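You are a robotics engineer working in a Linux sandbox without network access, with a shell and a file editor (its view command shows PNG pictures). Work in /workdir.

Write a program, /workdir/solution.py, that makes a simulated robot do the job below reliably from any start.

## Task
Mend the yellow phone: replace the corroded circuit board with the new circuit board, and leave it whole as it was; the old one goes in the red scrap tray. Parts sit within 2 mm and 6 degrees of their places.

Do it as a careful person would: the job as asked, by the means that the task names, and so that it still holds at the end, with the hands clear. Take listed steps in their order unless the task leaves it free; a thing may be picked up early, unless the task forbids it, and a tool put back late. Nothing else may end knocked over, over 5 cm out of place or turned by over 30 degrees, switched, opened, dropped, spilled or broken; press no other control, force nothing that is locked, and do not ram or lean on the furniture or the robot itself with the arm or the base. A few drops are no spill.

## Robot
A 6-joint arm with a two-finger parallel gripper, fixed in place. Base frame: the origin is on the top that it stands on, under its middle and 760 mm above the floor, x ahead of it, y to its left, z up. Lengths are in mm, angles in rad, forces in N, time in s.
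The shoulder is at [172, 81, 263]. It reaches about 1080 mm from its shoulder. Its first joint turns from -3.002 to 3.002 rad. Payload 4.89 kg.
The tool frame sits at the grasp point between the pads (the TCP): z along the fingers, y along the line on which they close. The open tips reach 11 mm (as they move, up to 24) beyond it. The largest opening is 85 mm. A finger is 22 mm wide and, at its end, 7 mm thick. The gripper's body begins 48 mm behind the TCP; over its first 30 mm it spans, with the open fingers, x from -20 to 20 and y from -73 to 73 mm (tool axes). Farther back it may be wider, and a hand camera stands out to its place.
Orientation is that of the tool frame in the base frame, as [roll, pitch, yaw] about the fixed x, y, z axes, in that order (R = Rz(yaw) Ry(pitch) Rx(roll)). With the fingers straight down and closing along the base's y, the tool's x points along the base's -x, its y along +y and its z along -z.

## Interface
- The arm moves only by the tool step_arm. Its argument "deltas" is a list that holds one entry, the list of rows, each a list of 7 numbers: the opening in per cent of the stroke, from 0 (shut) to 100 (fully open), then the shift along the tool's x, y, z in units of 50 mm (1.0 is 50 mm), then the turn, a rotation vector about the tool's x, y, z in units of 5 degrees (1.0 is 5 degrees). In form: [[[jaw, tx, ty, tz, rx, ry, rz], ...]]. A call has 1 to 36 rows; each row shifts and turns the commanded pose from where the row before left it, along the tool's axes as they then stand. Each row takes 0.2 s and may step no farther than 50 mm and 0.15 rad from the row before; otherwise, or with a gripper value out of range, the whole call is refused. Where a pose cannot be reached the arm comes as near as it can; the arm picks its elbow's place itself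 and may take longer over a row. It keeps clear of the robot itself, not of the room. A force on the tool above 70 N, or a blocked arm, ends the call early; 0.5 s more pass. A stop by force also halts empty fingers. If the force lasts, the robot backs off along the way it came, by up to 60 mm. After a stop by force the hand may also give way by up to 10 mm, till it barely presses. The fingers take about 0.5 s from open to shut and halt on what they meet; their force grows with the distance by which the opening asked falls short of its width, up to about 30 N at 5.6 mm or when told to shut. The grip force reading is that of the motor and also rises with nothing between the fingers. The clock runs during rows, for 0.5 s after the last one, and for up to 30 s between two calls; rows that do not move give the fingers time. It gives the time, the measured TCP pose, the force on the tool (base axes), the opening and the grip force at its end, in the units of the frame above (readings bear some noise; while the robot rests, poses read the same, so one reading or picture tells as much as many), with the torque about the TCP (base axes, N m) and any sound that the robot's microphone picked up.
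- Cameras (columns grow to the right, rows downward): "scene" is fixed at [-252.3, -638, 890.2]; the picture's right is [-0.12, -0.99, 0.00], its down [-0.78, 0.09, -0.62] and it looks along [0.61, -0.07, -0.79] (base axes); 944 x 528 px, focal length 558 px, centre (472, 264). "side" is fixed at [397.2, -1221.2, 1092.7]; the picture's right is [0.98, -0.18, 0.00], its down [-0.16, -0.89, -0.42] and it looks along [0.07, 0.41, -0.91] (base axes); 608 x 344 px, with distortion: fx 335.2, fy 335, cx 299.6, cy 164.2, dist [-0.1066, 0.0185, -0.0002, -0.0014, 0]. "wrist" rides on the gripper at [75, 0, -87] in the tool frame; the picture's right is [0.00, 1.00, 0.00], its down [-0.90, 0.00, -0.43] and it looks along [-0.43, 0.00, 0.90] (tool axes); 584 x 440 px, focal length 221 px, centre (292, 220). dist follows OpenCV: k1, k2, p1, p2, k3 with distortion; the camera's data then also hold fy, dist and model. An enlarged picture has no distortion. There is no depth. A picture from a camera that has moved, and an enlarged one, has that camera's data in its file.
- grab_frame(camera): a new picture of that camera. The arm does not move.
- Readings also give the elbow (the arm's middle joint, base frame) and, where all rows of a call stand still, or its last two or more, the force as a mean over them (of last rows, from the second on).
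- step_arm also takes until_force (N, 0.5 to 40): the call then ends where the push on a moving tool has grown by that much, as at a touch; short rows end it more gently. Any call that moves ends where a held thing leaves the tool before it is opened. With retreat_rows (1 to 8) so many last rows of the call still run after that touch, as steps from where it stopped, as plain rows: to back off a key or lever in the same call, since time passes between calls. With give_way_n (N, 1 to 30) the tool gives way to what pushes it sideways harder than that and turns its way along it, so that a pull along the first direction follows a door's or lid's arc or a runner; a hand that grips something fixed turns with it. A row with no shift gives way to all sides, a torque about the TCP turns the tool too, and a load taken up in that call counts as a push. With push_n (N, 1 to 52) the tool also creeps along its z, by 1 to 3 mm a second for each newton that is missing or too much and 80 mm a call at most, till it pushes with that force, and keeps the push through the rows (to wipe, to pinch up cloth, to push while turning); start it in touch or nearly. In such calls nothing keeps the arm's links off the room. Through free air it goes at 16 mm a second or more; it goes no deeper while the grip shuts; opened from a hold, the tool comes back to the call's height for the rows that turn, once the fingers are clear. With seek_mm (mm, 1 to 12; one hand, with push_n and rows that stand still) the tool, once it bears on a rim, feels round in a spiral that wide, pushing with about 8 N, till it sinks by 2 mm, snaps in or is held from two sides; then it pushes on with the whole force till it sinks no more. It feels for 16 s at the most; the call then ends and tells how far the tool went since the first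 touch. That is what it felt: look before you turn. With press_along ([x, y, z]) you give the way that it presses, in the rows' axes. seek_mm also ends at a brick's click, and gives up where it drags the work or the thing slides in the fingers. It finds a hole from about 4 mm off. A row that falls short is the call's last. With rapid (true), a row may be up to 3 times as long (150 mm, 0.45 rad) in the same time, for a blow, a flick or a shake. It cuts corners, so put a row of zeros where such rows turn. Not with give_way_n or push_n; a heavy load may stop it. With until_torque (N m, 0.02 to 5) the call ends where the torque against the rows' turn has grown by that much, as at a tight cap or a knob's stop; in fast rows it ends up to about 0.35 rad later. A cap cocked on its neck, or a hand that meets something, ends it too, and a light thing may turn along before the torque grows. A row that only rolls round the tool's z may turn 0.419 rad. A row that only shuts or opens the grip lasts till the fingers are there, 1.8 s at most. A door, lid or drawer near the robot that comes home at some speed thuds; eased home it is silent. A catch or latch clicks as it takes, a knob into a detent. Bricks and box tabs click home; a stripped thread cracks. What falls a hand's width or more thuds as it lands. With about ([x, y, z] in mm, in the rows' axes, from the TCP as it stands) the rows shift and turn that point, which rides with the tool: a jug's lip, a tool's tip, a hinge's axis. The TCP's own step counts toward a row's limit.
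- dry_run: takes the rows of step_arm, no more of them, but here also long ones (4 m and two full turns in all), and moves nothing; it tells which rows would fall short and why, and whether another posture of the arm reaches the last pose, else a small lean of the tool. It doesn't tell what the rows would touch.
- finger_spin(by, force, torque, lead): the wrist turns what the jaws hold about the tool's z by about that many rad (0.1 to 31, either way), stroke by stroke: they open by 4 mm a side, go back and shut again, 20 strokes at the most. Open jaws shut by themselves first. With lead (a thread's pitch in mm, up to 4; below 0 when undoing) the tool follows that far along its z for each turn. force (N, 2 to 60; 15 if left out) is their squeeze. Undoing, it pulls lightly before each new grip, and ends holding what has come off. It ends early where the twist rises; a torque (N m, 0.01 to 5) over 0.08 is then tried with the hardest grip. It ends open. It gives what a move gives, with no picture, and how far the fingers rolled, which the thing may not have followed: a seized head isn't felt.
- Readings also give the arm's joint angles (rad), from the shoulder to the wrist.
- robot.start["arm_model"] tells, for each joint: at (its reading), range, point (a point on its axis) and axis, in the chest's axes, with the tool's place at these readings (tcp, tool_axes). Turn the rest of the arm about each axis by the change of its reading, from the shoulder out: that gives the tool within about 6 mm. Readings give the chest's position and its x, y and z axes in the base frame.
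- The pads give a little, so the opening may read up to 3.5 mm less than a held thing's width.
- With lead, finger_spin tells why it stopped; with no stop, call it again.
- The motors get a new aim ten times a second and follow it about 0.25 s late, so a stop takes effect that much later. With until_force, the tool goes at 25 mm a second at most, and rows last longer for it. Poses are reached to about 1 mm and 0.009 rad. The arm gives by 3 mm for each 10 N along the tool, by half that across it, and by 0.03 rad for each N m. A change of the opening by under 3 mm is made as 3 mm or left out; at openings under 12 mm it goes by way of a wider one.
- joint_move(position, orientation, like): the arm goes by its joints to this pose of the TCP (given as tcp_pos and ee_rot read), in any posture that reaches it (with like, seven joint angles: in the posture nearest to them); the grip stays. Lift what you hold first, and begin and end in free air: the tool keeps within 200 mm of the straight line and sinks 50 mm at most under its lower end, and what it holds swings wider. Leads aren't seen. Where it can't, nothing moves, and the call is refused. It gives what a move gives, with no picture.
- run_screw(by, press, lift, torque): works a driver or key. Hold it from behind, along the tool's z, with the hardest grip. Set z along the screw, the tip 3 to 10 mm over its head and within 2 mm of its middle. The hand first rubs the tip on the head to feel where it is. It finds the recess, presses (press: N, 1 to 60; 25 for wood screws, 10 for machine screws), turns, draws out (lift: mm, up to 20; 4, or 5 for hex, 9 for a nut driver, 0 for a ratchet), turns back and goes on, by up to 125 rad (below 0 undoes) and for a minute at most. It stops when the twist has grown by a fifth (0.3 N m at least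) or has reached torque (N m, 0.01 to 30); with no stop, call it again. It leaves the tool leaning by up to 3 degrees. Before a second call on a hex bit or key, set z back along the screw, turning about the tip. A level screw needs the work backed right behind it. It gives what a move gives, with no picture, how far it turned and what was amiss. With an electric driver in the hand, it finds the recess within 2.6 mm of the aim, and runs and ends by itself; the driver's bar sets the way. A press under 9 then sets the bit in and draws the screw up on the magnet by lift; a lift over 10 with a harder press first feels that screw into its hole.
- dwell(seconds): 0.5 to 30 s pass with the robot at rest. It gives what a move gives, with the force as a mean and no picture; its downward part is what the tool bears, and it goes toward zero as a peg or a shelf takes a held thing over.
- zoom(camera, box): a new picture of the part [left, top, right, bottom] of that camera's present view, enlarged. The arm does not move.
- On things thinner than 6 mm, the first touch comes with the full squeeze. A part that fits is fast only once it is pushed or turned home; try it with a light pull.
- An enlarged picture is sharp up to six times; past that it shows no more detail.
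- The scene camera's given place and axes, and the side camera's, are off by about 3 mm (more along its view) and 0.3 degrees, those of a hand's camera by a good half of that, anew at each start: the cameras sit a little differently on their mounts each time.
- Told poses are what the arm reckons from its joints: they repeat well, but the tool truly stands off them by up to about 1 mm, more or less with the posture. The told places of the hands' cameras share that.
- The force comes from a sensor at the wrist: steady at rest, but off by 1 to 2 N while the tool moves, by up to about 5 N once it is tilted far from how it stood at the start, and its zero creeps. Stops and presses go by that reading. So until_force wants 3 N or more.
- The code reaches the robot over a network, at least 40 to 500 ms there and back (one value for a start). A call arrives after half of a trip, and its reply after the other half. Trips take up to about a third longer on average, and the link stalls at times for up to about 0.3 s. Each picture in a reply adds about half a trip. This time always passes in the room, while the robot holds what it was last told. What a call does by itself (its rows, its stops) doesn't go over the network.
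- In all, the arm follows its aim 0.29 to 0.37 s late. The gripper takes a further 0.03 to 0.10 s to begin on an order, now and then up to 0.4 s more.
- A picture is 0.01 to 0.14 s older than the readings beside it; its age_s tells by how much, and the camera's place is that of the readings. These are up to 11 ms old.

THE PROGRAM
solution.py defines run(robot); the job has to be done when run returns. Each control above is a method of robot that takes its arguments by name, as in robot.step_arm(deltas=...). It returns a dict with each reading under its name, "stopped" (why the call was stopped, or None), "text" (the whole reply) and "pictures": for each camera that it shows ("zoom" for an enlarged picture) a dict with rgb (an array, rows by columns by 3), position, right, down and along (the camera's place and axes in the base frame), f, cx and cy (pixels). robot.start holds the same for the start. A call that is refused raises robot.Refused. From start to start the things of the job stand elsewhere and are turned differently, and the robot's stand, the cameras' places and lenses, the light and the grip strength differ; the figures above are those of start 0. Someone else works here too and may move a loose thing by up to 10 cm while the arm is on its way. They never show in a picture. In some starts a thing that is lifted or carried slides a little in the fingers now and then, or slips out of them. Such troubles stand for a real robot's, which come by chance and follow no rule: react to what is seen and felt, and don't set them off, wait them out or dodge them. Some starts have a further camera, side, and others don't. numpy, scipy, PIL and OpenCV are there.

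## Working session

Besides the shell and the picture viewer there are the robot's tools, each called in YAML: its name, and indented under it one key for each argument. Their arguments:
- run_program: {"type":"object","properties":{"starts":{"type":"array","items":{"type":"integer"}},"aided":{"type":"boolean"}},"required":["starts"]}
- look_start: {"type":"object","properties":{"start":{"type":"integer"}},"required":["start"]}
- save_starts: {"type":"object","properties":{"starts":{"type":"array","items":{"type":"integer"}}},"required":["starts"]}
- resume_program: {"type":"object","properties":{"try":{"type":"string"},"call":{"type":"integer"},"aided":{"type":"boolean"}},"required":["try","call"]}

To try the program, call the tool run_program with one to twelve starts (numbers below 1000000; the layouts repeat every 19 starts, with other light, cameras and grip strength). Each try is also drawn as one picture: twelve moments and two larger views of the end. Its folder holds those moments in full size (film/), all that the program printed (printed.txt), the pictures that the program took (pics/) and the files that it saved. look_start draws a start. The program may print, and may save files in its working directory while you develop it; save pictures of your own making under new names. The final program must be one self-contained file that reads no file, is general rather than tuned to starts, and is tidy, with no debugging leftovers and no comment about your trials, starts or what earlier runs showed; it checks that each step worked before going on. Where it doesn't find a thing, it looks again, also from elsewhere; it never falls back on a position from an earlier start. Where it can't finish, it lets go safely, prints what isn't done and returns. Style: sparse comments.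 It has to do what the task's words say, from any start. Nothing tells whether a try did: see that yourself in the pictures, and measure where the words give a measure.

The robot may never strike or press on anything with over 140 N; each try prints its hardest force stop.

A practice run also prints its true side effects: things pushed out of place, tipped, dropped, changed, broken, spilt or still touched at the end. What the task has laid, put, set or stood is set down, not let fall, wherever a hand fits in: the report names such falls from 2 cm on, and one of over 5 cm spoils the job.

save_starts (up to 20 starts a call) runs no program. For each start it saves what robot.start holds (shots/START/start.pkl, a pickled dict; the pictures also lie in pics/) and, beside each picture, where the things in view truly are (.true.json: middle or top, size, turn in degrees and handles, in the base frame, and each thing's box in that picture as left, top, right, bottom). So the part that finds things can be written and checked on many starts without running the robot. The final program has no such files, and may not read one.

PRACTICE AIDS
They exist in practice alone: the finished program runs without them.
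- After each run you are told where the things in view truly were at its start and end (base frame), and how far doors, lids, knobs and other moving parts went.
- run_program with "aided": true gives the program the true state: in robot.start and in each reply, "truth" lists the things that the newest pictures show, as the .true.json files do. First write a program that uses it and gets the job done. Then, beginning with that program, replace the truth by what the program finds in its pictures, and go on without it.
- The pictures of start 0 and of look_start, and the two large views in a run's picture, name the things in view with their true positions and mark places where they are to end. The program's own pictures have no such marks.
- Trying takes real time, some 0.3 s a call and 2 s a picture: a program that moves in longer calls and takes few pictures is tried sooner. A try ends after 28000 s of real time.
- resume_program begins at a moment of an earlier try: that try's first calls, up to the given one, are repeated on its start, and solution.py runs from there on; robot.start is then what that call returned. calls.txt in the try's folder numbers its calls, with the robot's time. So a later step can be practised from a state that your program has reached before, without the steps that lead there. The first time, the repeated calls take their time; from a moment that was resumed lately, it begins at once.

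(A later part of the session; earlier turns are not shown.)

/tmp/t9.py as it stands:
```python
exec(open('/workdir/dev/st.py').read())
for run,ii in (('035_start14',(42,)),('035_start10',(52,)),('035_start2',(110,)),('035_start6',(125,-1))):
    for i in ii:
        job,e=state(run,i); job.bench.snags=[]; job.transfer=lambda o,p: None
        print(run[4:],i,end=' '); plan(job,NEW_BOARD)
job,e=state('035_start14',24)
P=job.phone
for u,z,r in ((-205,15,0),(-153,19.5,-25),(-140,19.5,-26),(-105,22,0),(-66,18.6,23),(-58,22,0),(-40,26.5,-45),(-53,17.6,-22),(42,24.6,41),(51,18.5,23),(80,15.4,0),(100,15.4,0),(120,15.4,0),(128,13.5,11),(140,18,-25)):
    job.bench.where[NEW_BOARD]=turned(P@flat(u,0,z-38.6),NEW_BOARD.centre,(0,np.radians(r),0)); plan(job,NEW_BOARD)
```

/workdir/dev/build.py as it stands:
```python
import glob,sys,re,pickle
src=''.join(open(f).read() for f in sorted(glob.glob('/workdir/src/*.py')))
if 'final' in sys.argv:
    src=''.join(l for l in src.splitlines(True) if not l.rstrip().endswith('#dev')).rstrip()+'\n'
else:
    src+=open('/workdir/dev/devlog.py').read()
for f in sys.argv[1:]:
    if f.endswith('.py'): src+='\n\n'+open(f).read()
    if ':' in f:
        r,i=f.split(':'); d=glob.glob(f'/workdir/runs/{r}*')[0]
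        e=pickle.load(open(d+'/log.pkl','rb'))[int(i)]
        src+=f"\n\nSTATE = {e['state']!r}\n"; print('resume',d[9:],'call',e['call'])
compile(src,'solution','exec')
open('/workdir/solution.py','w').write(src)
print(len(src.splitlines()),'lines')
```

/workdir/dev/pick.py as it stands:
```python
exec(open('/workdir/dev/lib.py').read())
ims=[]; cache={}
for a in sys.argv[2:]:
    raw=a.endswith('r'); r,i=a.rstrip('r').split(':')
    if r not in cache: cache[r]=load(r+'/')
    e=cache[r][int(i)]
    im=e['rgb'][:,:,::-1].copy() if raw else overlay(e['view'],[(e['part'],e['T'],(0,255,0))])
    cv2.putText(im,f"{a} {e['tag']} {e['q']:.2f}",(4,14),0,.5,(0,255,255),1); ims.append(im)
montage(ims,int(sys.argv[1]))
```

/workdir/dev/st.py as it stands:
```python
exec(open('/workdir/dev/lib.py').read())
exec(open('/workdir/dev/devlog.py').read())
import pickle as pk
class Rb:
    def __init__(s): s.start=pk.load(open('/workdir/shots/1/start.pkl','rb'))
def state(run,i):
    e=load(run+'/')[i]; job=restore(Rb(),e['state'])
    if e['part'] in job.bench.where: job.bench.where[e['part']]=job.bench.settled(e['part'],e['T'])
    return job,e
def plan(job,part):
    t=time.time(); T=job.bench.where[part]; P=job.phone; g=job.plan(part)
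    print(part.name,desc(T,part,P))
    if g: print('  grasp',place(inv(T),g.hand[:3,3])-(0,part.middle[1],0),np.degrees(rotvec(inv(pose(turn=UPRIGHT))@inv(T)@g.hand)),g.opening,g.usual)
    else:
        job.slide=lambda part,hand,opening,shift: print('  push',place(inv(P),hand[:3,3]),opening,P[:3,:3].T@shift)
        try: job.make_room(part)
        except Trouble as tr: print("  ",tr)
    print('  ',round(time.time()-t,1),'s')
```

```bash
cd /workdir; cp -r src src_v3; python dev/build.py; cat dev/devlog.py | head -90; python /tmp/t9.py 2>&1 | tail -30
```

```text
1596 lines


import pickle
SKIP = 0
np.set_printoptions(precision=2, suppress=True, linewidth=170)
LOG, TRACE, REF, NOW, JOB = [], [], [np.eye(4)], [0, 0], [None]


def set_ref(T):
    REF[0] = T


def say(*a, loud=False):
    text = ' '.join(f'{v:.2f}' if isinstance(v, (float, np.floating)) else str(v) for v in a)
    if loud: print(f'{NOW[0]:.0f}', text)
    TRACE.append(f'## {NOW[0]:.0f} c{NOW[1]} ' + text)


def trace(r, options):
    NOW[0] = r['t']
    p = place(inv(REF[0]), r['tcp_pos'])
    TRACE.append(f"{r['t']} c{NOW[1]} {p} {r['ee_rot']} F{r['wrist_force']} M{r['wrist_torque']} w{r['width']} g{r['gripper_force']} {options or ''} {(r['stopped'] or '')[:60]} {r.get('heard', '')} |J{r['joint angles']}")
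    if r['stopped'] and 'as was asked' not in r['stopped']: say('STOP', p, r['stopped'][:50], loud=True)
    if 'thud' in str(r.get('heard', '')): say('HEARD', r['heard'], loud=True)


def snapshot():
    job = JOB[0]
    name = lambda v: ('PART', v.name) if isinstance(v, Part) else v
    def enc(v):
        if isinstance(v, dict): return {name(k): enc(x) for k, x in v.items()}
        if isinstance(v, (list, set)): return type(v)(enc(x) for x in v)
        if isinstance(v, np.ndarray): return v.copy()
        if isinstance(v, Bench): return {'BENCH': enc({k: x for k, x in vars(v).items() if k not in 'xy'})}
        return name(v)
    import zlib
    return zlib.compress(pickle.dumps(({k: enc(v) for k, v in vars(job).items() if k not in ('robot', 'arm')},
            {k: enc(v) for k, v in vars(job.arm).items() if k != 'robot'})))


def restore(robot, blob):
    import zlib
    a, b = pickle.loads(zlib.decompress(blob))
    parts = {p.name: p for p in globals().values() if isinstance(p, Part)}
    name = lambda v: parts[v[1]] if isinstance(v, tuple) and len(v) == 2 and isinstance(v[0], str) and v[0] == 'PART' else v
    def dec(v):
        if isinstance(v, dict) and 'BENCH' in v:
            bench = Bench(np.eye(4), []); vars(bench).update(dec(v['BENCH'])); return bench
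        if isinstance(v, dict): return {name(k): dec(x) for k, x in v.items()}
        if isinstance(v, (list, set)): return type(v)(dec(x) for x in v)
        return name(v)
    if 'wrist' not in robot.start.get('pictures', {}):
        robot.start['pictures'] = robot.grab_frame(camera='wrist')['pictures']
    job = Job(robot)
    vars(job).update({k: dec(v) for k, v in a.items()})
    vars(job.arm).update({k: dec(v) for k, v in b.items()})
    set_ref(job.phone)
    return job


DROPS = {}
RNG = [None]


def inject(step, kw):
    job = JOB[0]
    if RNG[0] is None:
        RNG[0] = np.random.default_rng(int(np.asarray(job.robot.start['pictures']['wrist']['rgb']).sum()) + DROPS.get('seed', 0))
    rows, rng = kw['deltas'][0], RNG[0]
    side = np.array([np.hypot(r[1], r[2]) * 50 for r in rows])
    if not job.held or side.sum() < 40:
        return step(**kw)
    key = (job.held.name, OLD_BOARD in job.inside or job.held is OLD_BOARD)
    if key in DROPS or rng.random() > DROPS.get(job.held.name, DROPS['p']):
        DROPS[key] = 0
        return step(**kw)
    DROPS[key] = 1
    d = rng.uniform(0, side.sum()); i = int(np.searchsorted(np.cumsum(side), d))
    f = (d - side[:i].sum()) / side[i]
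    wide = min(100, 100 * (job.span + 4) / STROKE)
    new = [[r[0]] + [v * (i + f) / (i + 1) for v in r[1:]] for r in rows[:i + 1]] + [[wide] + rows[i][1:]]
    if i == len(side) - 2: new[-1] = [wide] + [v * (1 - f) for v in rows[i][1:]]
    new += [[wide] + [0] * 6]
    reply = step(deltas=[new])
    say('INJECT', job.held.name, f'{d:.0f}/{side.sum():.0f}', loud=True)
    reply['stopped'] = 'injected, as was asked: the held thing left the tool'
    return reply


class Counted:
new board [-58.   -0.   23.6] rot [0. 0. 0.]
  push [-58.    73.    42.53] 14 [ -0. -60.   0.]
   0.7 s
new board [-40.57   0.    27.87] rot [ -0. -45.   0.]
  push [-40.   -73.    58.65] 14 [-0. 28.  0.]
   6.4 s
new board [-53.3   -0.    19.14] rot [  0. -22.   0.]
  push [-53.   -73.    42.53] 14 [-0. 28.  0.]
   5.1 s
new board [42.52 -0.   26.  ] rot [ 0. 41. -0.]
  push [ 42.   -73.    58.53] 14 [-0. 28.  0.]
   6.4 s
new board [51.31  0.   20.04] rot [ 0. 23. -0.]
  push [ 51.   -73.    42.53] 14 [-0. 28.  0.]
   4.4 s
new board [80. -0. 17.] rot [0. 0. 0.]
  push [ 80.   -73.    37.93] 14 [-0. 68.  0.]
   0.7 s
new board [100.  -0.  17.] rot [0. 0. 0.]
  grasp [-0.    0.   56.56] [0. 0. 0.] 60.0 True
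   0.0 s
new board [120.   0.  17.] rot [0. 0. 0.]
  push [120.   -73.    37.93] 14 [-0. 68.  0.]
   0.6 s
new board [128.15   0.    15.09] rot [-0. 11. -0.]
  push [128.    73.    37.93] 14 [ -0. -84.   0.]
   0.8 s
new board [139.66   0.    19.53] rot [ -0. -25.   0.]
  push [140.   73.   39.2] 0 [ -0. -20.   0.]
   3.2 s
```

run_program:
  starts: [23,24,25,26,27,28]

```text
start 23: the program ran to its end; ended at 504 s after 323 calls; force stops 0; side effects: none; picture: runs/036_start23/film.png
truly, at the start (base frame, mm): new circuit board middle [425.0, -20.0, 17.0], turned 180.0 degrees; phone shell middle [630.0, -20.0, 43.0], turned 180.0 degrees; red scrap tray top [830.0, -20.0, 12.0], turned 180.0 degrees; phone holder middle [630.0, -20.0, 26.0], turned 180.0 degrees; blue repair mat middle [630.0, -10.0, 8.0], turned 180.0 degrees; screw dish middle [325.0, -165.0, 7.0], turned 180.0 degrees
truly, at the end (base frame, mm): new circuit board middle [630.0, -20.0, 40.0], turned -180.0 degrees; phone shell middle [630.0, -20.0, 43.0], turned -180.0 degrees; corroded circuit board middle [830.0, -20.0, 14.0], turned 179.0 degrees; red scrap tray top [830.0, -20.0, 12.0], turned 180.0 degrees; scrap tray middle [830.0, -20.0, 19.0], turned 180.0 degrees; phone holder middle [630.0, -20.0, 26.0], turned -180.0 degrees; blue repair mat middle [630.0, -10.0, 8.0], turned 180.0 degrees; opening strip middle [869.0, -330.0, 12.0], turned -175.0 degrees; phone leaflet middle [1143.0, -114.0, 133.0], turned -172.0 degrees; speaker module middle [1027.0, -262.0, 18.0], turned 180.0 degrees; tweezer leg middle [917.0, -339.0, 16.0], turned to -0.0 degrees (shut 0.0, open 3.0); tweezers middle [918.0, -348.0, 12.0], turned 164.0 degrees; pointed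 spudger middle [897.0, -380.0, 15.0], turned -171.0 degrees; opened phone middle [1027.0, -325.0, 16.0], turned 180.0 degrees; dust brush middle [888.0, -402.0, 15.0], turned -172.0 degrees; bit wallet middle [698.0, -395.0, 18.0], turned 177.0 degrees
truly, parts that move: wallet flap turns from 178 (shut) to 0 (open) degrees: 0 at the start, 0 to 0 on the way, 0 at the end; tweezer leg turns from 0 (shut) to 3 (open) degrees: -0 at the start, -0 to -0 on the way, -0 at the end; temperature dial turns from 0 (shut) to 120 (open) degrees: 0 at the start, 0 to 0 on the way, 0 at the end; warming plate switch turns from -12 (shut) to 12 (open) degrees: -12 at the start, -12 to -12 on the way, -12 at the end
153 STOP [119.36  -0.11  68.53] stopped in row 4: the held thing left the tool; th
153 SLIP corroded board
159 FOUND corroded board [55. -1. 22.] [ 1. 10.  1.]
165 push corroded board [ 56. -74.  43.] [-1. 68.  0.]
185 FOUND corroded board [60. 68. 21.] [1. 9. 0.]
190 clear away loudspeaker
190 push loudspeaker [124.  73.  33.] [-7. 10.  0.]
208 FOUND loudspeaker [ 95. 118.  16.] [  1.  -0. -55.]
214 clear away loudspeaker
240 grasp corroded board [ 0.   14.67 56.56] [ 0.  0. -0.] 60.00
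249 STOP [63.13 82.27 40.03] stopped in row 3: the held thing left the tool; th
249 missed corroded board 43.70
258 FOUND corroded board [74. 65. 14.] [-3.  0.  5.]
264 push corroded board [81. -7. 37.] [-3. 36.  0.]
281 FOUND corroded board [ 72. 101.  10.] [ 0. -0.  5.]
287 grasp corroded board [-0.   44.   56.06] [0. 0. 0.] 60.00
The phone is mended.

start 24: the program ran to its end; ended at 575 s after 410 calls; force stops 0; side effects: none; picture: runs/036_start24/film.png
truly, at the start (base frame, mm): new circuit board middle [357.0, -385.0, 17.0], turned 135.0 degrees; phone shell middle [502.0, -530.0, 43.0], turned 135.0 degrees; red scrap tray top [643.0, -672.0, 12.0], turned 135.0 degrees
truly, at the end (base frame, mm): new circuit board middle [386.0, -549.0, 12.0], turned 138.0 degrees; battery pack middle [580.0, -594.0, 11.0], turned 135.0 degrees; camera cover middle [522.0, -651.0, 12.0], turned 135.0 degrees; loudspeaker middle [631.0, -542.0, 12.0], turned 135.0 degrees; phone shell middle [460.0, -424.0, 15.0], turned 135.0 degrees; corroded circuit board middle [644.0, -671.0, 14.0], turned 135.0 degrees; red scrap tray top [643.0, -671.0, 12.0], turned 135.0 degrees; phone holder middle [502.0, -530.0, 26.0], turned 135.0 degrees; blue repair mat middle [509.0, -523.0, 8.0], turned 135.0 degrees; star bit middle [280.0, -792.0, 16.0], turned 132.0 degrees; wallet flap middle [217.0, -767.0, 13.0], turned to 0.0 degrees (shut 178.0, open 0.0); cross bit middle [284.0, -799.0, 16.0], turned 132.0 degrees; flat bit middle [290.0, -804.0, 16.0], turned 132.0 degrees; star bit middle [296.0, -809.0, 16.0], turned 132.0 degrees; screw dish middle [184.0, -417.0, 7.0], turned 135.0 degrees; bit wallet middle [285.0, -844.0, 18.0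], turned 132.0 degrees
truly, parts that move: wallet flap turns from 178 (shut) to 0 (open) degrees: 0 at the start, 0 to 0 on the way, 0 at the end; tweezer leg turns from 0 (shut) to 3 (open) degrees: -0 at the start, -0 to -0 on the way, -0 at the end; temperature dial turns from 0 (shut) to 120 (open) degrees: 0 at the start, 0 to 0 on the way, 0 at the end
in row 7: the held thing left the tool; th
186 SLIP new board
192 FOUND new board [-3.  0. 46.] [ 0. -0.  0.]
226 STOP [-1.21 -0.39 69.06] stopped in row 7: the held thing left the tool; th
226 SLIP new board
232 FOUND new board [-60.  -0.  23.] [ 0.  0. -0.]
234 push new board [-59.  73.  46.] [ -0. -60.   0.]
251 FOUND new board [-61. -62.  23.] [ 10. -14.  -0.]
253 push new board [-61.  11.  54.] [  0. -20.   0.]
268 FOUND new board [-64. -77.  20.] [  8. -14.  -2.]
270 push new board [-62.  -4.  49.] [ -0. -12.   0.]
285 FOUND new board [-68. -89.  13.] [ 8. -1. -0.]
287 push new board [ -28. -100.   30.] [-4.  0.  0.]
306 FOUND new board [-75. -94.  12.] [ 8. -1.  6.]
308 push new board [ -66. -166.   24.] [-0.  4.  0.]
323 FOUND new board [-76. -88.  12.] [ 7. -1.  7.]
325 push new board [ -67. -160.   25.] [-0.  4.  0.]
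339 FOUND new board [-77. -83.  13.] [ 8. -1.  7.]
341 push new board [-116.  -88.   31.] [4. 0. 0.]
359 FOUND new board [-71. -85.  13.] [ 8. -1.  4.]
361 push new board [ -65. -157.   26.] [-0.  4.  0.]
375 FOUND new board [-71. -79.  13.] [5. 3. 4.]
376 push new board [-59.  -5.  36.] [ 0. -4.  0.]
392 FOUND new board [-71. -84.  13.] [ 8. -1.  3.]
393 push new board [ -67. -157.   26.] [-0.  4.  0.]
407 FOUND new board [-71. -79.  14.] [6. 3. 3.]
409 push new board [-58.  -5.  37.] [ 0. -4.  0.]
424 FOUND new board [-71. -84.  13.] [ 8. -1.  2.]
426 push new board [ -68. -156.   26.] [-0.  4.  0.]
440 FOUND new board [-71. -78.  14.] [5. 3. 3.]
442 push new board [-57.  -4.  36.] [ 0. -4.  0.]
457 FOUND new board [-71. -84.  13.] [ 8. -1.  2.]
458 push new board [ -68. -156.   26.] [-0.  4.  0.]
473 FOUND new board [-71. -78.  14.] [6. 3. 2.]
474 push new board [-63.  -4.  38.] [ 0. -4.  0.]
489 FOUND new board [-70. -83.  13.] [6. 1. 1.]
491 push new board [ -69. -156.   26.] [-0.  4.  0.]
505 FOUND new board [-69. -76.  14.] [5. 3. 0.]
507 push new board [-64.  -3.  38.] [-0. -4.  0.]
522 FOUND new board [-68. -82.  13.] [6. 3. 0.]
523 push new board [-64.  -9.  38.] [ 0. -4.  0.]
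538 FOUND new board [-68. -87.  13.] [7. 1. 0.]
540 push new board [ -68. -160.   26.] [-0.  4.  0.]
554 FOUND new board [-68. -81.  14.] [ 6.  3. -0.]
556 push new board [-62.  -8.  38.] [ -0. -12.   0.]
571 FOUND new board [-69. -95.  12.] [ 8. -1.  3.]
Stopped: the new board could not be brought to its place. Not done: fit the new board; fit the camera block; fit the camera cover; fit the loudspeaker; fit the battery; fit the shell; check the tray

start 25: the program ran to its end; ended at 585 s after 315 calls; force stops 0; side effects: fix holder was pushed out of place; picture: runs/036_start25/film.png
truly, at the start (base frame, mm): new circuit board middle [425.0, -20.0, 17.0], turned 180.0 degrees; phone shell middle [630.0, -20.0, 43.0], turned 180.0 degrees; red scrap tray top [830.0, -20.0, 12.0], turned 180.0 degrees; warming plate middle [240.0, -380.0, 35.0], turned -178.0 degrees; temperature dial middle [222.0, -263.0, 30.0], turned to 0.0 degrees (shut 0.0, open 120.0); warming plate switch middle [185.0, -272.0, 31.0], turned to -12.0 degrees (shut -12.0, open 12.0); screw dish middle [325.0, -165.0, 7.0], turned 180.0 degrees; wallet flap middle [595.0, -389.0, 13.0], turned to 0.0 degrees (shut 178.0, open 0.0); battery clip middle [58.0, -322.0, 53.0], turned to -0.0 degrees (shut 0.0, open 100.0); battery charger middle [60.0, -290.0, 27.0], turned 177.0 degrees; phone middle [617.0, -548.0, 24.0], turned 178.0 degrees
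truly, at the end (base frame, mm): new circuit board middle [682.0, -25.0, 40.0], turned 180.0 degrees; camera block middle [682.0, -72.0, 43.0], turned 180.0 degrees; battery pack middle [682.0, -17.0, 44.0], turned 180.0 degrees; camera cover middle [681.0, -62.0, 45.0], turned 179.0 degrees; loudspeaker middle [682.0, 21.0, 45.0], turned 180.0 degrees; phone shell middle [524.0, 25.0, 15.0], turned 180.0 degrees; corroded circuit board middle [831.0, -20.0, 13.0], turned -180.0 degrees; red scrap tray top [831.0, -20.0, 12.0], turned 180.0 degrees; phone holder middle [682.0, -25.0, 26.0], turned 180.0 degrees; blue repair mat middle [631.0, -10.0, 7.0], turned -180.0 degrees; scrap tray middle [831.0, -20.0, 19.0], turned 180.0 degrees; opening strip middle [869.0, -329.0, 12.0], turned -175.0 degrees; bit wallet middle [698.0, -395.0, 18.0], turned 177.0 degrees; wallet flap middle [595.0, -389.0, 13.0], turned to 0.0 degrees (shut 178.0, open 0.0); tweezer leg middle [918.0, -339.0, 16.0], turned to -0.0 degrees (shut 0.0, open 3.0); screw dish middle [325.0, -165.0, 7.0], turned 180.0 degrees
truly, parts that move: temperature dial turns from 0 (shut) to 120 (open) degrees: 0 at the start, 0 to 0 on the way, 0 at the end; warming plate switch turns from -12 (shut) to 12 (open) degrees: -12 at the start, -12 to -12 on the way, -12 at the end; wallet flap turns from 178 (shut) to 0 (open) degrees: 0 at the start, 0 to 0 on the way, 0 at the end; battery clip turns from 0 (shut) to 100 (open) degrees: -0 at the start, -0 to -0 on the way, -0 at the end; tweezer leg turns from 0 (shut) to 3 (open) degrees: -0 at the start, -0 to -0 on the way, -0 at the end
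417 not inserted shell
439 FOUND camera cover [ 51. -42.  50.] [ 1.  0. -1.]
Stopped: the new board was not found. Not done: fit the shell; check the tray

start 26: the program ran to its end; ended at 320 s after 235 calls; force stops 0; side effects: none; picture: runs/036_start26/film.png
truly, at the start (base frame, mm): new circuit board middle [375.0, -20.0, 17.0], turned 180.0 degrees; phone shell middle [580.0, -20.0, 43.0], turned 180.0 degrees; red scrap tray top [780.0, -20.0, 12.0], turned 180.0 degrees; phone holder middle [580.0, -20.0, 26.0], turned 180.0 degrees; blue repair mat middle [580.0, -10.0, 8.0], turned 180.0 degrees; screw dish middle [275.0, -165.0, 7.0], turned 180.0 degrees; scrap tray middle [780.0, -20.0, 19.0], turned 180.0 degrees; star bit middle [609.0, -362.0, 16.0], turned 177.0 degrees; flat bit middle [623.0, -363.0, 16.0], turned 177.0 degrees; wallet flap middle [545.0, -389.0, 13.0], turned to 0.0 degrees (shut 178.0, open 0.0); cross bit middle [638.0, -365.0, 16.0], turned 177.0 degrees; star bit middle [603.0, -407.0, 16.0], turned 177.0 degrees; cross bit middle [611.0, -406.0, 16.0], turned 177.0 degrees; bit wallet middle [648.0, -395.0, 18.0], turned 177.0 degrees; star bit middle [625.0, -407.0, 16.0], turned 177.0 degrees; temperature dial middle [172.0, -263.0, 30.0], turned to 0.0 degrees (shut 0.0, open 120.0)
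truly, at the end (base frame, mm): new circuit board middle [580.0, -20.0, 40.0], turned -180.0 degrees; phone shell middle [580.0, -20.0, 43.0], turned 180.0 degrees; corroded circuit board middle [780.0, -20.0, 14.0], turned 180.0 degrees; red scrap tray top [780.0, -20.0, 12.0], turned 180.0 degrees; scrap tray middle [780.0, -20.0, 19.0], turned 180.0 degrees; phone holder middle [580.0, -20.0, 26.0], turned -180.0 degrees; blue repair mat middle [580.0, -10.0, 8.0], turned -180.0 degrees; opening strip middle [819.0, -329.0, 12.0], turned -175.0 degrees; speaker module middle [978.0, -261.0, 18.0], turned -180.0 degrees; tweezer leg middle [868.0, -339.0, 16.0], turned to -0.0 degrees (shut 0.0, open 3.0); tweezers middle [868.0, -348.0, 12.0], turned 164.0 degrees; phone leaflet middle [1110.0, -106.0, 133.0], turned -175.0 degrees; pointed spudger middle [847.0, -380.0, 15.0], turned -171.0 degrees; opened phone middle [978.0, -324.0, 16.0], turned -180.0 degrees; dust brush middle [839.0, -402.0, 15.0], turned -172.0 degrees; bit wallet middle [648.0, -395.0, 18.0], turned 177.0 degrees
truly, parts that move: wallet flap turns from 178 (shut) to 0 (open) degrees: 0 at the start, 0 to 0 on the way, 0 at the end; temperature dial turns from 0 (shut) to 120 (open) degrees: 0 at the start, 0 to 0 on the way, 0 at the end; tweezer leg turns from 0 (shut) to 3 (open) degrees: -0 at the start, -0 to -0 on the way, -0 at the end
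The phone is mended.

start 27: the program ran to its end; ended at 357 s after 235 calls; force stops 0; side effects: none; picture: runs/036_start27/film.png
truly, at the start (base frame, mm): new circuit board middle [425.0, -20.0, 17.0], turned 180.0 degrees; phone shell middle [630.0, -20.0, 43.0], turned 180.0 degrees; red scrap tray top [830.0, -20.0, 12.0], turned 180.0 degrees; screw dish middle [325.0, -165.0, 7.0], turned 180.0 degrees; phone holder middle [630.0, -20.0, 26.0], turned 180.0 degrees; blue repair mat middle [630.0, -10.0, 8.0], turned 180.0 degrees; temperature dial middle [222.0, -263.0, 30.0], turned to 0.0 degrees (shut 0.0, open 120.0)
truly, at the end (base frame, mm): new circuit board middle [630.0, -20.0, 40.0], turned 180.0 degrees; phone shell middle [630.0, -20.0, 43.0], turned -180.0 degrees; corroded circuit board middle [830.0, -20.0, 14.0], turned 180.0 degrees; red scrap tray top [830.0, -20.0, 12.0], turned 180.0 degrees; scrap tray middle [830.0, -20.0, 19.0], turned 180.0 degrees; phone holder middle [630.0, -20.0, 26.0], turned -180.0 degrees; blue repair mat middle [630.0, -10.0, 8.0], turned 180.0 degrees; opening strip middle [869.0, -329.0, 12.0], turned -175.0 degrees; speaker module middle [1028.0, -261.0, 18.0], turned -180.0 degrees; tweezer leg middle [918.0, -339.0, 16.0], turned to -0.0 degrees (shut 0.0, open 3.0); tweezers middle [918.0, -348.0, 12.0], turned 164.0 degrees; phone leaflet middle [1165.0, -100.0, 133.0], turned 179.0 degrees; pointed spudger middle [897.0, -380.0, 15.0], turned -171.0 degrees; opened phone middle [1028.0, -324.0, 16.0], turned -180.0 degrees; dust brush middle [889.0, -402.0, 15.0], turned -172.0 degrees; bit wallet middle [698.0, -395.0, 18.0], turned 177.0 degrees
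truly, parts that move: temperature dial turns from 0 (shut) to 120 (open) degrees: 0 at the start, 0 to 0 on the way, 0 at the end; wallet flap turns from 178 (shut) to 0 (open) degrees: 0 at the start, 0 to 0 on the way, 0 at the end; tweezer leg turns from 0 (shut) to 3 (open) degrees: -0 at the start, -0 to -0 on the way, -0 at the end; charger switch turns from -12 (shut) to 12 (open) degrees: -12 at the start, -12 to -12 on the way, -12 at the end
The phone is mended.

start 28: the program ran to its end; ended at 313 s after 237 calls; force stops 0; side effects: none; picture: runs/036_start28/film.png
truly, at the start (base frame, mm): new circuit board middle [322.0, -350.0, 17.0], turned 135.0 degrees; phone shell middle [467.0, -495.0, 43.0], turned 135.0 degrees; red scrap tray top [608.0, -636.0, 12.0], turned 135.0 degrees; phone holder middle [467.0, -495.0, 26.0], turned 135.0 degrees; blue repair mat middle [474.0, -488.0, 8.0], turned 135.0 degrees
truly, at the end (base frame, mm): new circuit board middle [467.0, -495.0, 40.0], turned 135.0 degrees; phone shell middle [467.0, -495.0, 43.0], turned 135.0 degrees; corroded circuit board middle [608.0, -636.0, 14.0], turned 135.0 degrees; red scrap tray top [608.0, -636.0, 12.0], turned 135.0 degrees; scrap tray middle [608.0, -636.0, 19.0], turned 135.0 degrees; phone holder middle [467.0, -495.0, 26.0], turned 135.0 degrees; blue repair mat middle [474.0, -488.0, 8.0], turned 135.0 degrees; opening strip middle [417.0, -883.0, 12.0], turned 140.0 degrees; speaker module middle [577.0, -947.0, 18.0], turned 135.0 degrees; tweezer leg middle [445.0, -924.0, 16.0], turned to -0.0 degrees (shut 0.0, open 3.0); tweezers middle [438.0, -930.0, 12.0], turned 119.0 degrees; phone leaflet middle [804.0,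 -905.0, 133.0], turned 134.0 degrees; flat bit middle [318.0, -842.0, 16.0], turned 132.0 degrees; star bit middle [308.0, -831.0, 16.0], turned 132.0 degrees; cross bit middle [312.0, -837.0, 16.0], turned 132.0 degrees; flat bit middle [303.0, -826.0, 16.0], turned 132.0 degrees
truly, parts that move: wallet flap turns from 178 (shut) to 0 (open) degrees: 0 at the start, 0 to 0 on the way, 0 at the end; tweezer leg turns from 0 (shut) to 3 (open) degrees: -0 at the start, -0 to -0 on the way, -0 at the end
The phone is mended.
```

```bash
cd /workdir; grep -n '^##' runs/036_start25/trace.txt | tail -60 | cut -c1-170; head -5 runs/036_start24/printed.txt
```

```text
233:## 333 c190 sits loudspeaker [-0.05 -0.32  0.23] 0.81
234:## 333 c190 grasp battery [-0.    0.   63.88] [0. 0. 0.] 54.00
236:## 336 c192 [39] see battery [100.2  10.8  13.9] r[-0.1  0.1  0. ] 1.00 
242:## 347 c198 [40] in hand battery [ 0.  -0.1  0. ] r[-0.  -0.1 -0.1] 1.00 
246:## 354 c201 bear battery [-0.23 -0.59  0.14] [-0.5 -0.6  3.8] 
251:## 360 c206 [41] see battery [-0.4  8.  47.2] r[ 0.7 -0.1 -0.1] 1.00 
252:## 360 c206 sits battery [-0.19 -1.15 -0.11] 0.70
253:## 360 c206 grasp shell [ 0.    0.   57.03] [0. 0. 0.] 67
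255:## 363 c208 [42] see shell [-105.5   44.8   22.5] r[-0.  0.  0.] 1.00 
261:## 374 c214 [43] in hand shell [-0.   0.  -4.9] r[ 0.2  0.  -0.2] 1.00 
265:## 380 c217 bear shell [-3.94  0.45  9.12] [-1.8  0.1  1.8] pop
267:## 381 c219 [44] in hand shell [ 0. -0. -0.] r[-0.  0.  0.] 1.00 
271:## 387 c222 bear shell [-3.62  0.59  5.58] [-2.4 -2.3  4.2] pop
273:## 388 c224 [45] in hand shell [ 0. -0. -0.] r[-0.  0.  0.] 1.00 
277:## 394 c227 bear shell [-3.61  1.4   9.38] [-4.2 -0.8  2.4] pop
279:## 395 c229 [46] in hand shell [ 0. -0.  0.] r[-0.  0.  0.] 1.00 
283:## 401 c232 bear shell [-3.41 -0.12  5.88] [-5.   0.1  3.2] pop
285:## 402 c234 [47] in hand shell [0. 0. 0.] r[ 0.  0. -0.] 1.00 
289:## 408 c237 bear shell [-2.84  0.21  8.08] [-5.9 -0.3  3.1] pop
291:## 410 c239 [48] in hand shell [-0.  0.  0.] r[0. 0. 0.] 1.00 
295:## 416 c242 bear shell [-2.28  0.21  5.49] [-2.4 -1.5  3.4] pop
297:## 417 c243 not inserted shell
298:## 417 c243 spot shell -105.00 45.00 26.00
303:## 426 c247 set down shell 0.99 0.00 0.16
307:## 430 c251 [49] see shell [-105.7   45.3   22.6] r[ 0.   0.1 -0.2] 1.00 
308:## 430 c251 sits shell [-105.49   45.18  -28.  ] 0.19
309:## 430 c251 sits shell [-105.49   45.18  -28.  ] 0.19
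311:## 433 c253 [50] see camera cover [ -2.8 -43.5  48.2] r[-1.   0.1  6.4] 0.11 
313:## 436 c255 [51] scan camera cover [ 51.7 -42.2  47.9] r[-0.7 -0.2 -0.7] 0.99 
315:## 439 c257 [52] hunt camera cover [ 51.2 -42.1  49.7] r[ 0.9  0.4 -0.7] 0.98 0.98 gap 6.2
316:## 439 c257 FOUND camera cover [ 51. -42.  50.] [ 1.  0. -1.]
318:## 442 c259 [53] review scrap tray [200.1  -0.   30. ] r[-0.1 -0.  -0.1] 0.76 
320:## 445 c261 [54] see new board [-2.7 -9.  39.9] r[-0.3  5.5  3.3] 0.22 
322:## 448 c263 [55] scan new board [51.4 -5.  48.3] r[-1.5 -3.6 -0.9] 0.63 
324:## 452 c265 [56] hunt new board [51.6 -4.7 48.3] r[-2.6 -1.3 -0.5] 0.58 0.54 gap -3.3
326:## 454 c267 [57] hunt new board [52.4 -7.4 43.9] r[ 1.4 -9.6 -0.1] 0.33 0.53 gap -12.9
328:## 457 c269 [58] hunt new board [52.6 -3.4 51.1] r[ 0.7  1.5 -1.5] 0.55 0.34 gap -1.1
330:## 461 c271 [59] strays None  0.00 [array([74., 33.])]
332:## 463 c273 [60] scan new board [52.5 -4.1 50.7] r[ 1.1  0.3 -0.7] 0.58 
334:## 470 c275 [61] hunt new board [52.2 -4.2 49.6] r[-0.9  0.6 -0.6] 0.58 0.58 gap -1.8
336:## 478 c277 [62] hunt new board [52.6  3.4 63.6] r[ -2.4  -0.2 179.6] 0.41 0.41 gap 11.0
338:## 485 c279 [63] hunt new board [51.5 -6.9 46.7] r[ 3.   1.5 -1. ] 0.46 0.51 gap -7.7
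340:## 490 c281 [64] strays None  0.00 [array([74., 33.])]
342:## 493 c283 [65] scan new board [52.1 -4.3 51.7] r[ 1.4 -3.6 -1. ] 0.57 
344:## 502 c285 [66] hunt new board [52. -4. 50.] r[-0.8  1.  -0.9] 0.59 0.55 gap -1.6
346:## 509 c287 [67] hunt new board [52.  -0.5 42.5] r[ -1.6   4.5 179. ] 0.37 0.35 gap -8.7
348:## 517 c289 [68] hunt new board [52.5 -0.1 54.8] r[-2.7  0.6 -1. ] 0.39 0.41 gap 4.1
350:## 520 c291 [69] scan new board [51.8 -4.7 47.9] r[-1.2 -2.  -0.7] 0.64 
352:## 525 c293 [70] hunt new board [51.9 -4.5 48.5] r[-3.   0.6 -0.7] 0.54 0.55 gap -2.5
354:## 528 c295 [71] hunt new board [51.8 -2.8 51.8] r[-0.3 -9.2 -0.4] 0.51 0.43 gap -4.0
356:## 536 c297 [72] hunt new board [49.8  3.6 60.9] r[ -1.2   5.3 178.8] 0.37 0.48 gap 7.9
358:## 540 c299 [73] scan new board [51.3 -6.3 47.9] r[ 3.1 -2.8  1. ] 0.59 
360:## 550 c301 [74] hunt new board [51.8 -5.7 47.4] r[-0.2 -1.1 -0.3] 0.59 0.53 gap -4.8
362:## 552 c303 [75] hunt new board [51.8 -2.8 51. ] r[ 0.6 -7.9 -0.6] 0.55 0.35 gap -4.5
364:## 555 c305 [76] hunt new board [51.6 -4.6 47.8] r[-1.4 -1.6 -0.4] 0.55 0.62 gap -4.3
366:## 562 c307 [77] scan new board [51.3 -5.  48.4] r[-1.2 -2.2 -0.6] 0.63 
368:## 575 c309 [78] hunt new board [51.6 -4.6 48.4] r[-3.  -0.7 -0.6] 0.54 0.56 gap -2.9
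370:## 578 c311 [79] hunt new board [51.9 -4.1 48.9] r[-0.8  0.2 -0.9] 0.62 0.39 gap -2.6
372:## 581 c313 [80] hunt new board [53.1 -5.9 42.2] r[-2.1 -8.3 -0.7] 0.40 0.49 gap -12.7
373:## 581 c314 [81] end None  0.00 
162 not inserted new board
186 STOP [-0.29 -0.74 69.06] stopped in row 7: the held thing left the tool; th
186 SLIP new board
192 FOUND new board [-3.  0. 46.] [ 0. -0.  0.]
226 STOP [-1.21 -0.39 69.06] stopped in row 7: the held thing left the tool; th
```

View /workdir/runs/036_start25/film.png

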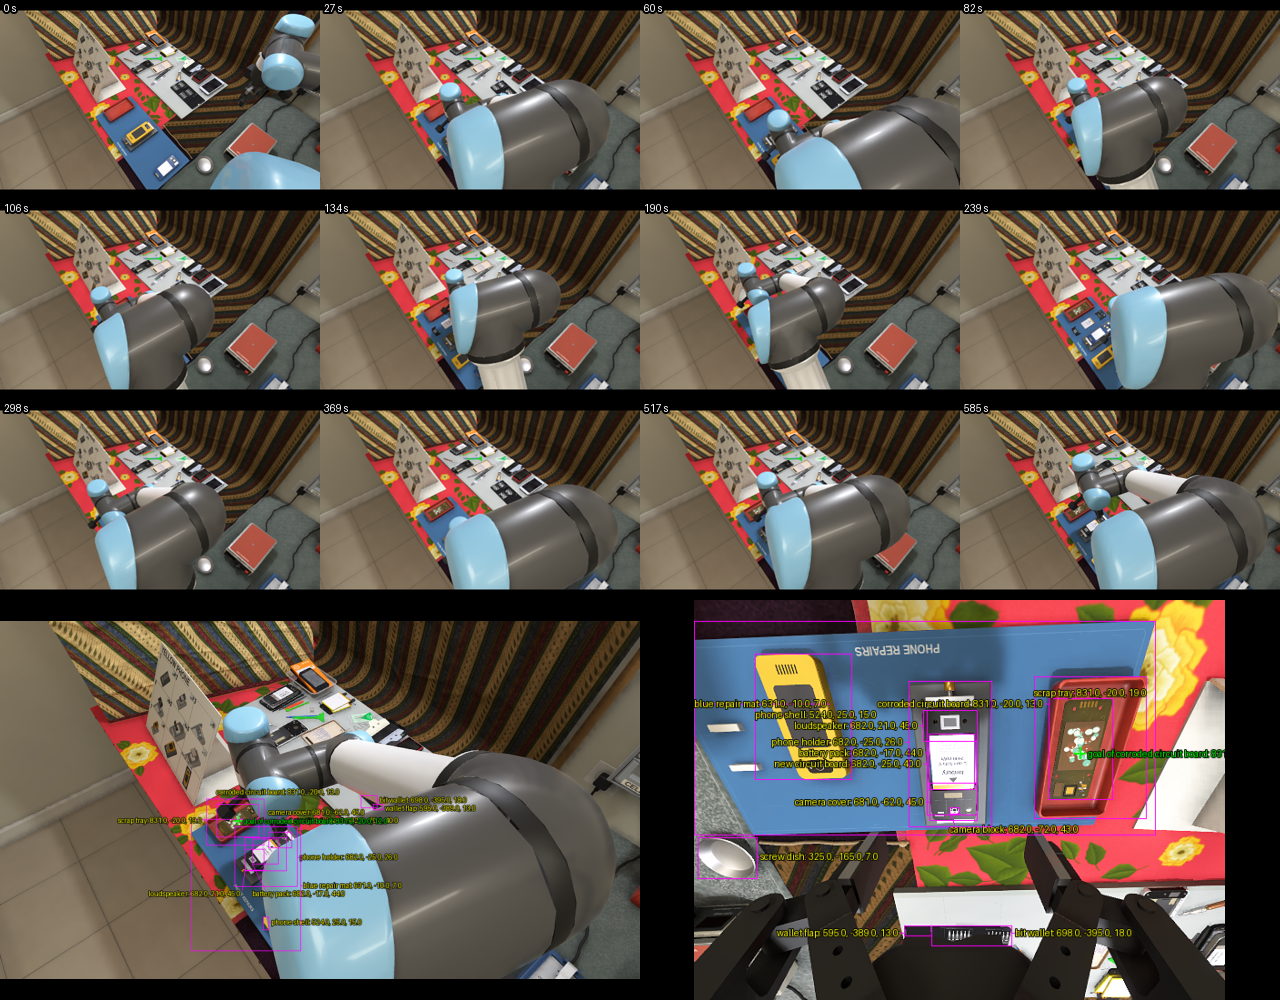

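```bash
cd /workdir; sed -n 246,300p runs/036_start25/trace.txt | sed 's/|J.*//' | cut -c1-210; python dev/pick.py 3 036_start25:41 036_start25:42 036_start25:43 036_start25:44 036_start25:46 036_start25:48
```

```text
## 354 c201 bear battery [-0.23 -0.59  0.14] [-0.5 -0.6  3.8] 
355.2 c202 [-0.35  8.54 64.36] [-3.14, -0.002, 1.572] F[0.6, -0.8, 1.1] M[0.11, 0.04, 0.0] w44.8 g39.7    
357.1 c203 [-0.35  8.54 64.26] [-3.14, -0.002, 1.572] F[0.2, -0.5, 1.0] M[0.08, 0.02, 0.01] w51.7 g0.0    
358.4 c204 [-0.25  8.74 72.46] [-3.14, 0.0, 1.572] F[0.8, 0.3, 0.6] M[-0.02, 0.13, -0.01] w51.9 g0.0    
359.9 c205 [-0.25  8.74 72.46] [-3.14, 0.0, 1.572] F[0.6, 0.1, 0.4] M[0.02, 0.1, 0.0] w54.7 g0.0    
## 360 c206 [41] see battery [-0.4  8.  47.2] r[ 0.7 -0.1 -0.1] 1.00 
## 360 c206 sits battery [-0.19 -1.15 -0.11] 0.70
## 360 c206 grasp shell [ 0.    0.   57.03] [0. 0. 0.] 67
362.6 c207 [-106.26   45.49   71.66] [-3.142, 0.0, 1.572] F[1.0, 0.0, 0.4] M[0.03, 0.14, 0.0] w66.8 g0.0    
## 363 c208 [42] see shell [-105.5   44.8   22.5] r[-0.  0.  0.] 1.00 
366.7 c209 [-105.86   45.29   28.46] [-3.14, -0.002, 1.572] F[0.8, 0.1, 0.9] M[0.01, 0.12, 0.03] w66.8 g0.1 {'until_force': 6}   
368.7 c210 [-105.86   45.09   28.96] [3.138, 0.002, 1.572] F[1.2, 0.3, 2.1] M[0.07, 0.23, 0.03] w58.0 g44.1    
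371.0 c211 [-106.26   45.19   36.66] [3.138, 0.005, 1.573] F[0.8, 0.3, 0.5] M[-0.03, 0.11, -0.02] w58.0 g43.9    
372.3 c212 [-105.96   45.19   72.26] [3.136, 0.005, 1.573] F[0.3, -0.1, 0.5] M[0.04, 0.06, 0.0] w58.0 g44.0    
374.3 c213 [-4.54  1.64 71.56] [-3.129, 0.0, 1.573] F[-13.7, 2.9, 2.6] M[0.11, 0.36, 0.03] w58.0 g44.2   pop 
## 374 c214 [43] in hand shell [-0.   0.  -4.9] r[ 0.2  0.  -0.2] 1.00 
376.6 c215 [-3.44  1.14 72.26] [-3.126, 0.0, 1.571] F[-12.3, 2.6, -0.1] M[0.09, 0.52, -0.07] w58.0 g44.3   pop 
378.2 c216 [-3.24  0.84 72.16] [-3.126, 0.0, 1.571] F[-1.6, 0.7, 1.1] M[0.01, 0.17, -0.01] w58.0 g44.4 {'until_force': 4.0} stopped in row 3: the force on the tool changed by as much a  
379.6 c217 [-3.14  0.74 70.96] [-3.126, 0.0, 1.571] F[-1.8, 0.1, 1.8] M[0.07, 0.15, -0.01] w58.0 g44.2    
## 380 c217 bear shell [-3.94  0.45  9.12] [-1.8  0.1  1.8] pop
380.9 c218 [-3.14  1.04 73.36] [-3.124, 0.0, 1.571] F[-2.6, 0.3, 0.2] M[-0.07, 0.2, -0.02] w58.0 g44.4    
## 381 c219 [44] in hand shell [ 0. -0. -0.] r[-0.  0.  0.] 1.00 
383.1 c220 [-3.04  1.04 73.46] [-3.124, 0.0, 1.571] F[-2.7, 0.2, 0.5] M[-0.03, 0.21, -0.01] w58.0 g43.9    
385.9 c221 [-3.04  0.94 67.56] [-3.127, 0.0, 1.569] F[-0.4, 0.2, 1.7] M[-0.01, 0.12, -0.05] w58.0 g44.4 {'until_force': 4.0} stopped in row 9: the force on the tool changed by as much a  
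387.2 c222 [-3.04  1.04 67.46] [-3.129, 0.002, 1.569] F[-2.4, -2.3, 4.2] M[0.06, 0.12, -0.03] w58.0 g43.9    
## 387 c222 bear shell [-3.62  0.59  5.58] [-2.4 -2.3  4.2] pop
388.5 c223 [-2.94  1.14 72.66] [-3.124, 0.0, 1.569] F[-2.5, -0.4, 0.4] M[0.02, 0.19, -0.08] w58.0 g44.4    
## 388 c224 [45] in hand shell [ 0. -0. -0.] r[-0.  0.  0.] 1.00 
390.7 c225 [-2.84  1.84 73.16] [-3.126, 0.0, 1.569] F[-1.4, -0.9, 0.5] M[-0.02, 0.19, -0.06] w58.0 g43.9    
392.3 c226 [-2.84  1.54 72.06] [-3.128, 0.0, 1.569] F[-0.2, -0.5, 1.0] M[0.05, 0.13, -0.01] w58.0 g44.2 {'until_force': 4.0} stopped in row 3: the force on the tool changed by as much a  
393.7 c227 [-2.84  1.74 71.26] [-3.126, 0.0, 1.569] F[-4.2, -0.8, 2.4] M[0.06, 0.18, -0.03] w58.0 g44.1    
## 394 c227 bear shell [-3.61  1.4   9.38] [-4.2 -0.8  2.4] pop
395.0 c228 [-2.64  1.64 73.46] [-3.122, 0.0, 1.569] F[-3.6, -0.7, 0.0] M[0.03, 0.2, -0.04] w58.0 g43.9    
## 395 c229 [46] in hand shell [ 0. -0.  0.] r[-0.  0.  0.] 1.00 
397.2 c230 [-2.54  0.74 73.66] [-3.122, -0.002, 1.572] F[-4.6, 1.3, 0.4] M[0.14, 0.18, 0.04] w58.0 g44.5    
399.9 c231 [-2.64  0.54 68.16] [-3.128, 0.0, 1.571] F[-2.1, 0.9, 1.0] M[0.06, 0.16, -0.01] w58.0 g44.7 {'until_force': 4.0} stopped in row 8: the force on the tool changed by as much a  
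401.1 c232 [-2.64  0.24 67.76] [-3.126, 0.0, 1.569] F[-5.0, 0.1, 3.2] M[0.0, 0.12, -0.04] w58.0 g44.2    
## 401 c232 bear shell [-3.41 -0.12  5.88] [-5.   0.1  3.2] pop
402.5 c233 [-2.44  0.14 73.36] [-3.124, 0.0, 1.573] F[-2.3, 1.1, 0.2] M[-0.06, 0.22, 0.07] w58.0 g44.1    
## 402 c234 [47] in hand shell [0. 0. 0.] r[ 0.  0. -0.] 1.00 
404.6 c235 [-2.34  0.34 73.86] [-3.123, 0.0, 1.571] F[-2.9, 0.6, 0.3] M[-0.08, 0.3, 0.02] w58.0 g44.4    
407.0 c236 [-2.14  0.64 70.96] [-3.119, 0.0, 1.571] F[-3.9, -0.2, 0.7] M[0.0, 0.2, -0.01] w58.0 g44.5 {'until_force': 4.0} stopped in row 6: the force on the tool changed by as much a  
408.3 c237 [-2.14  0.44 69.96] [-3.127, -0.002, 1.571] F[-5.9, -0.3, 3.1] M[-0.08, 0.14, -0.18] w58.0 g44.3    
## 408 c237 bear shell [-2.84  0.21  8.08] [-5.9 -0.3  3.1] pop
409.6 c238 [-1.84  0.34 72.96] [-3.124, -0.002, 1.571] F[-5.6, 0.8, 0.5] M[-0.01, 0.25, 0.0] w58.0 g44.4    
## 410 c239 [48] in hand shell [-0.  0.  0.] r[0. 0. 0.] 1.00 
411.9 c240 [-1.74  0.34 73.26] [-3.126, -0.002, 1.571] F[-3.7, -0.4, 0.2] M[-0.04, 0.25, -0.02] w58.0 g44.4    
414.7 c241 [-1.94  0.34 67.46] [-3.131, -0.002, 1.569] F[-0.4, 0.1, 0.4] M[-0.02, 0.12, -0.02] w58.0 g44.5 {'until_force': 4.0} stopped in row 9: the force on the tool changed by as much a  
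416.0 c242 [-1.94  0.54 67.36] [-3.133, 0.0, 1.569] F[-2.4, -1.5, 3.4] M[-0.01, 0.1, -0.04] w58.0 g44.0    
## 416 c242 bear shell [-2.28  0.21  5.49] [-2.4 -1.5  3.4] pop
417.3 c243 [-1.94  0.74 73.56] [-3.129, -0.002, 1.569] F[-0.7, 0.3, 0.8] M[0.0, 0.27, 0.04] w58.0 g44.1    
## 417 c243 not inserted shell
## 417 c243 spot shell -105.00 45.00 26.00
418.8 c244 [-1.64  0.04 77.86] [-3.129, -0.002, 1.57] F[-2.4, 0.5, 0.4] M[0.08, 0.22, -0.02] w58.0 g44.0    
420.7 c245 [-105.16   46.09   78.76] [-3.131, -0.002, 1.57] F[0.5, -0.4, 0.5] M[0.08, 0.07, -0.02] w58.0 g43.8    
```

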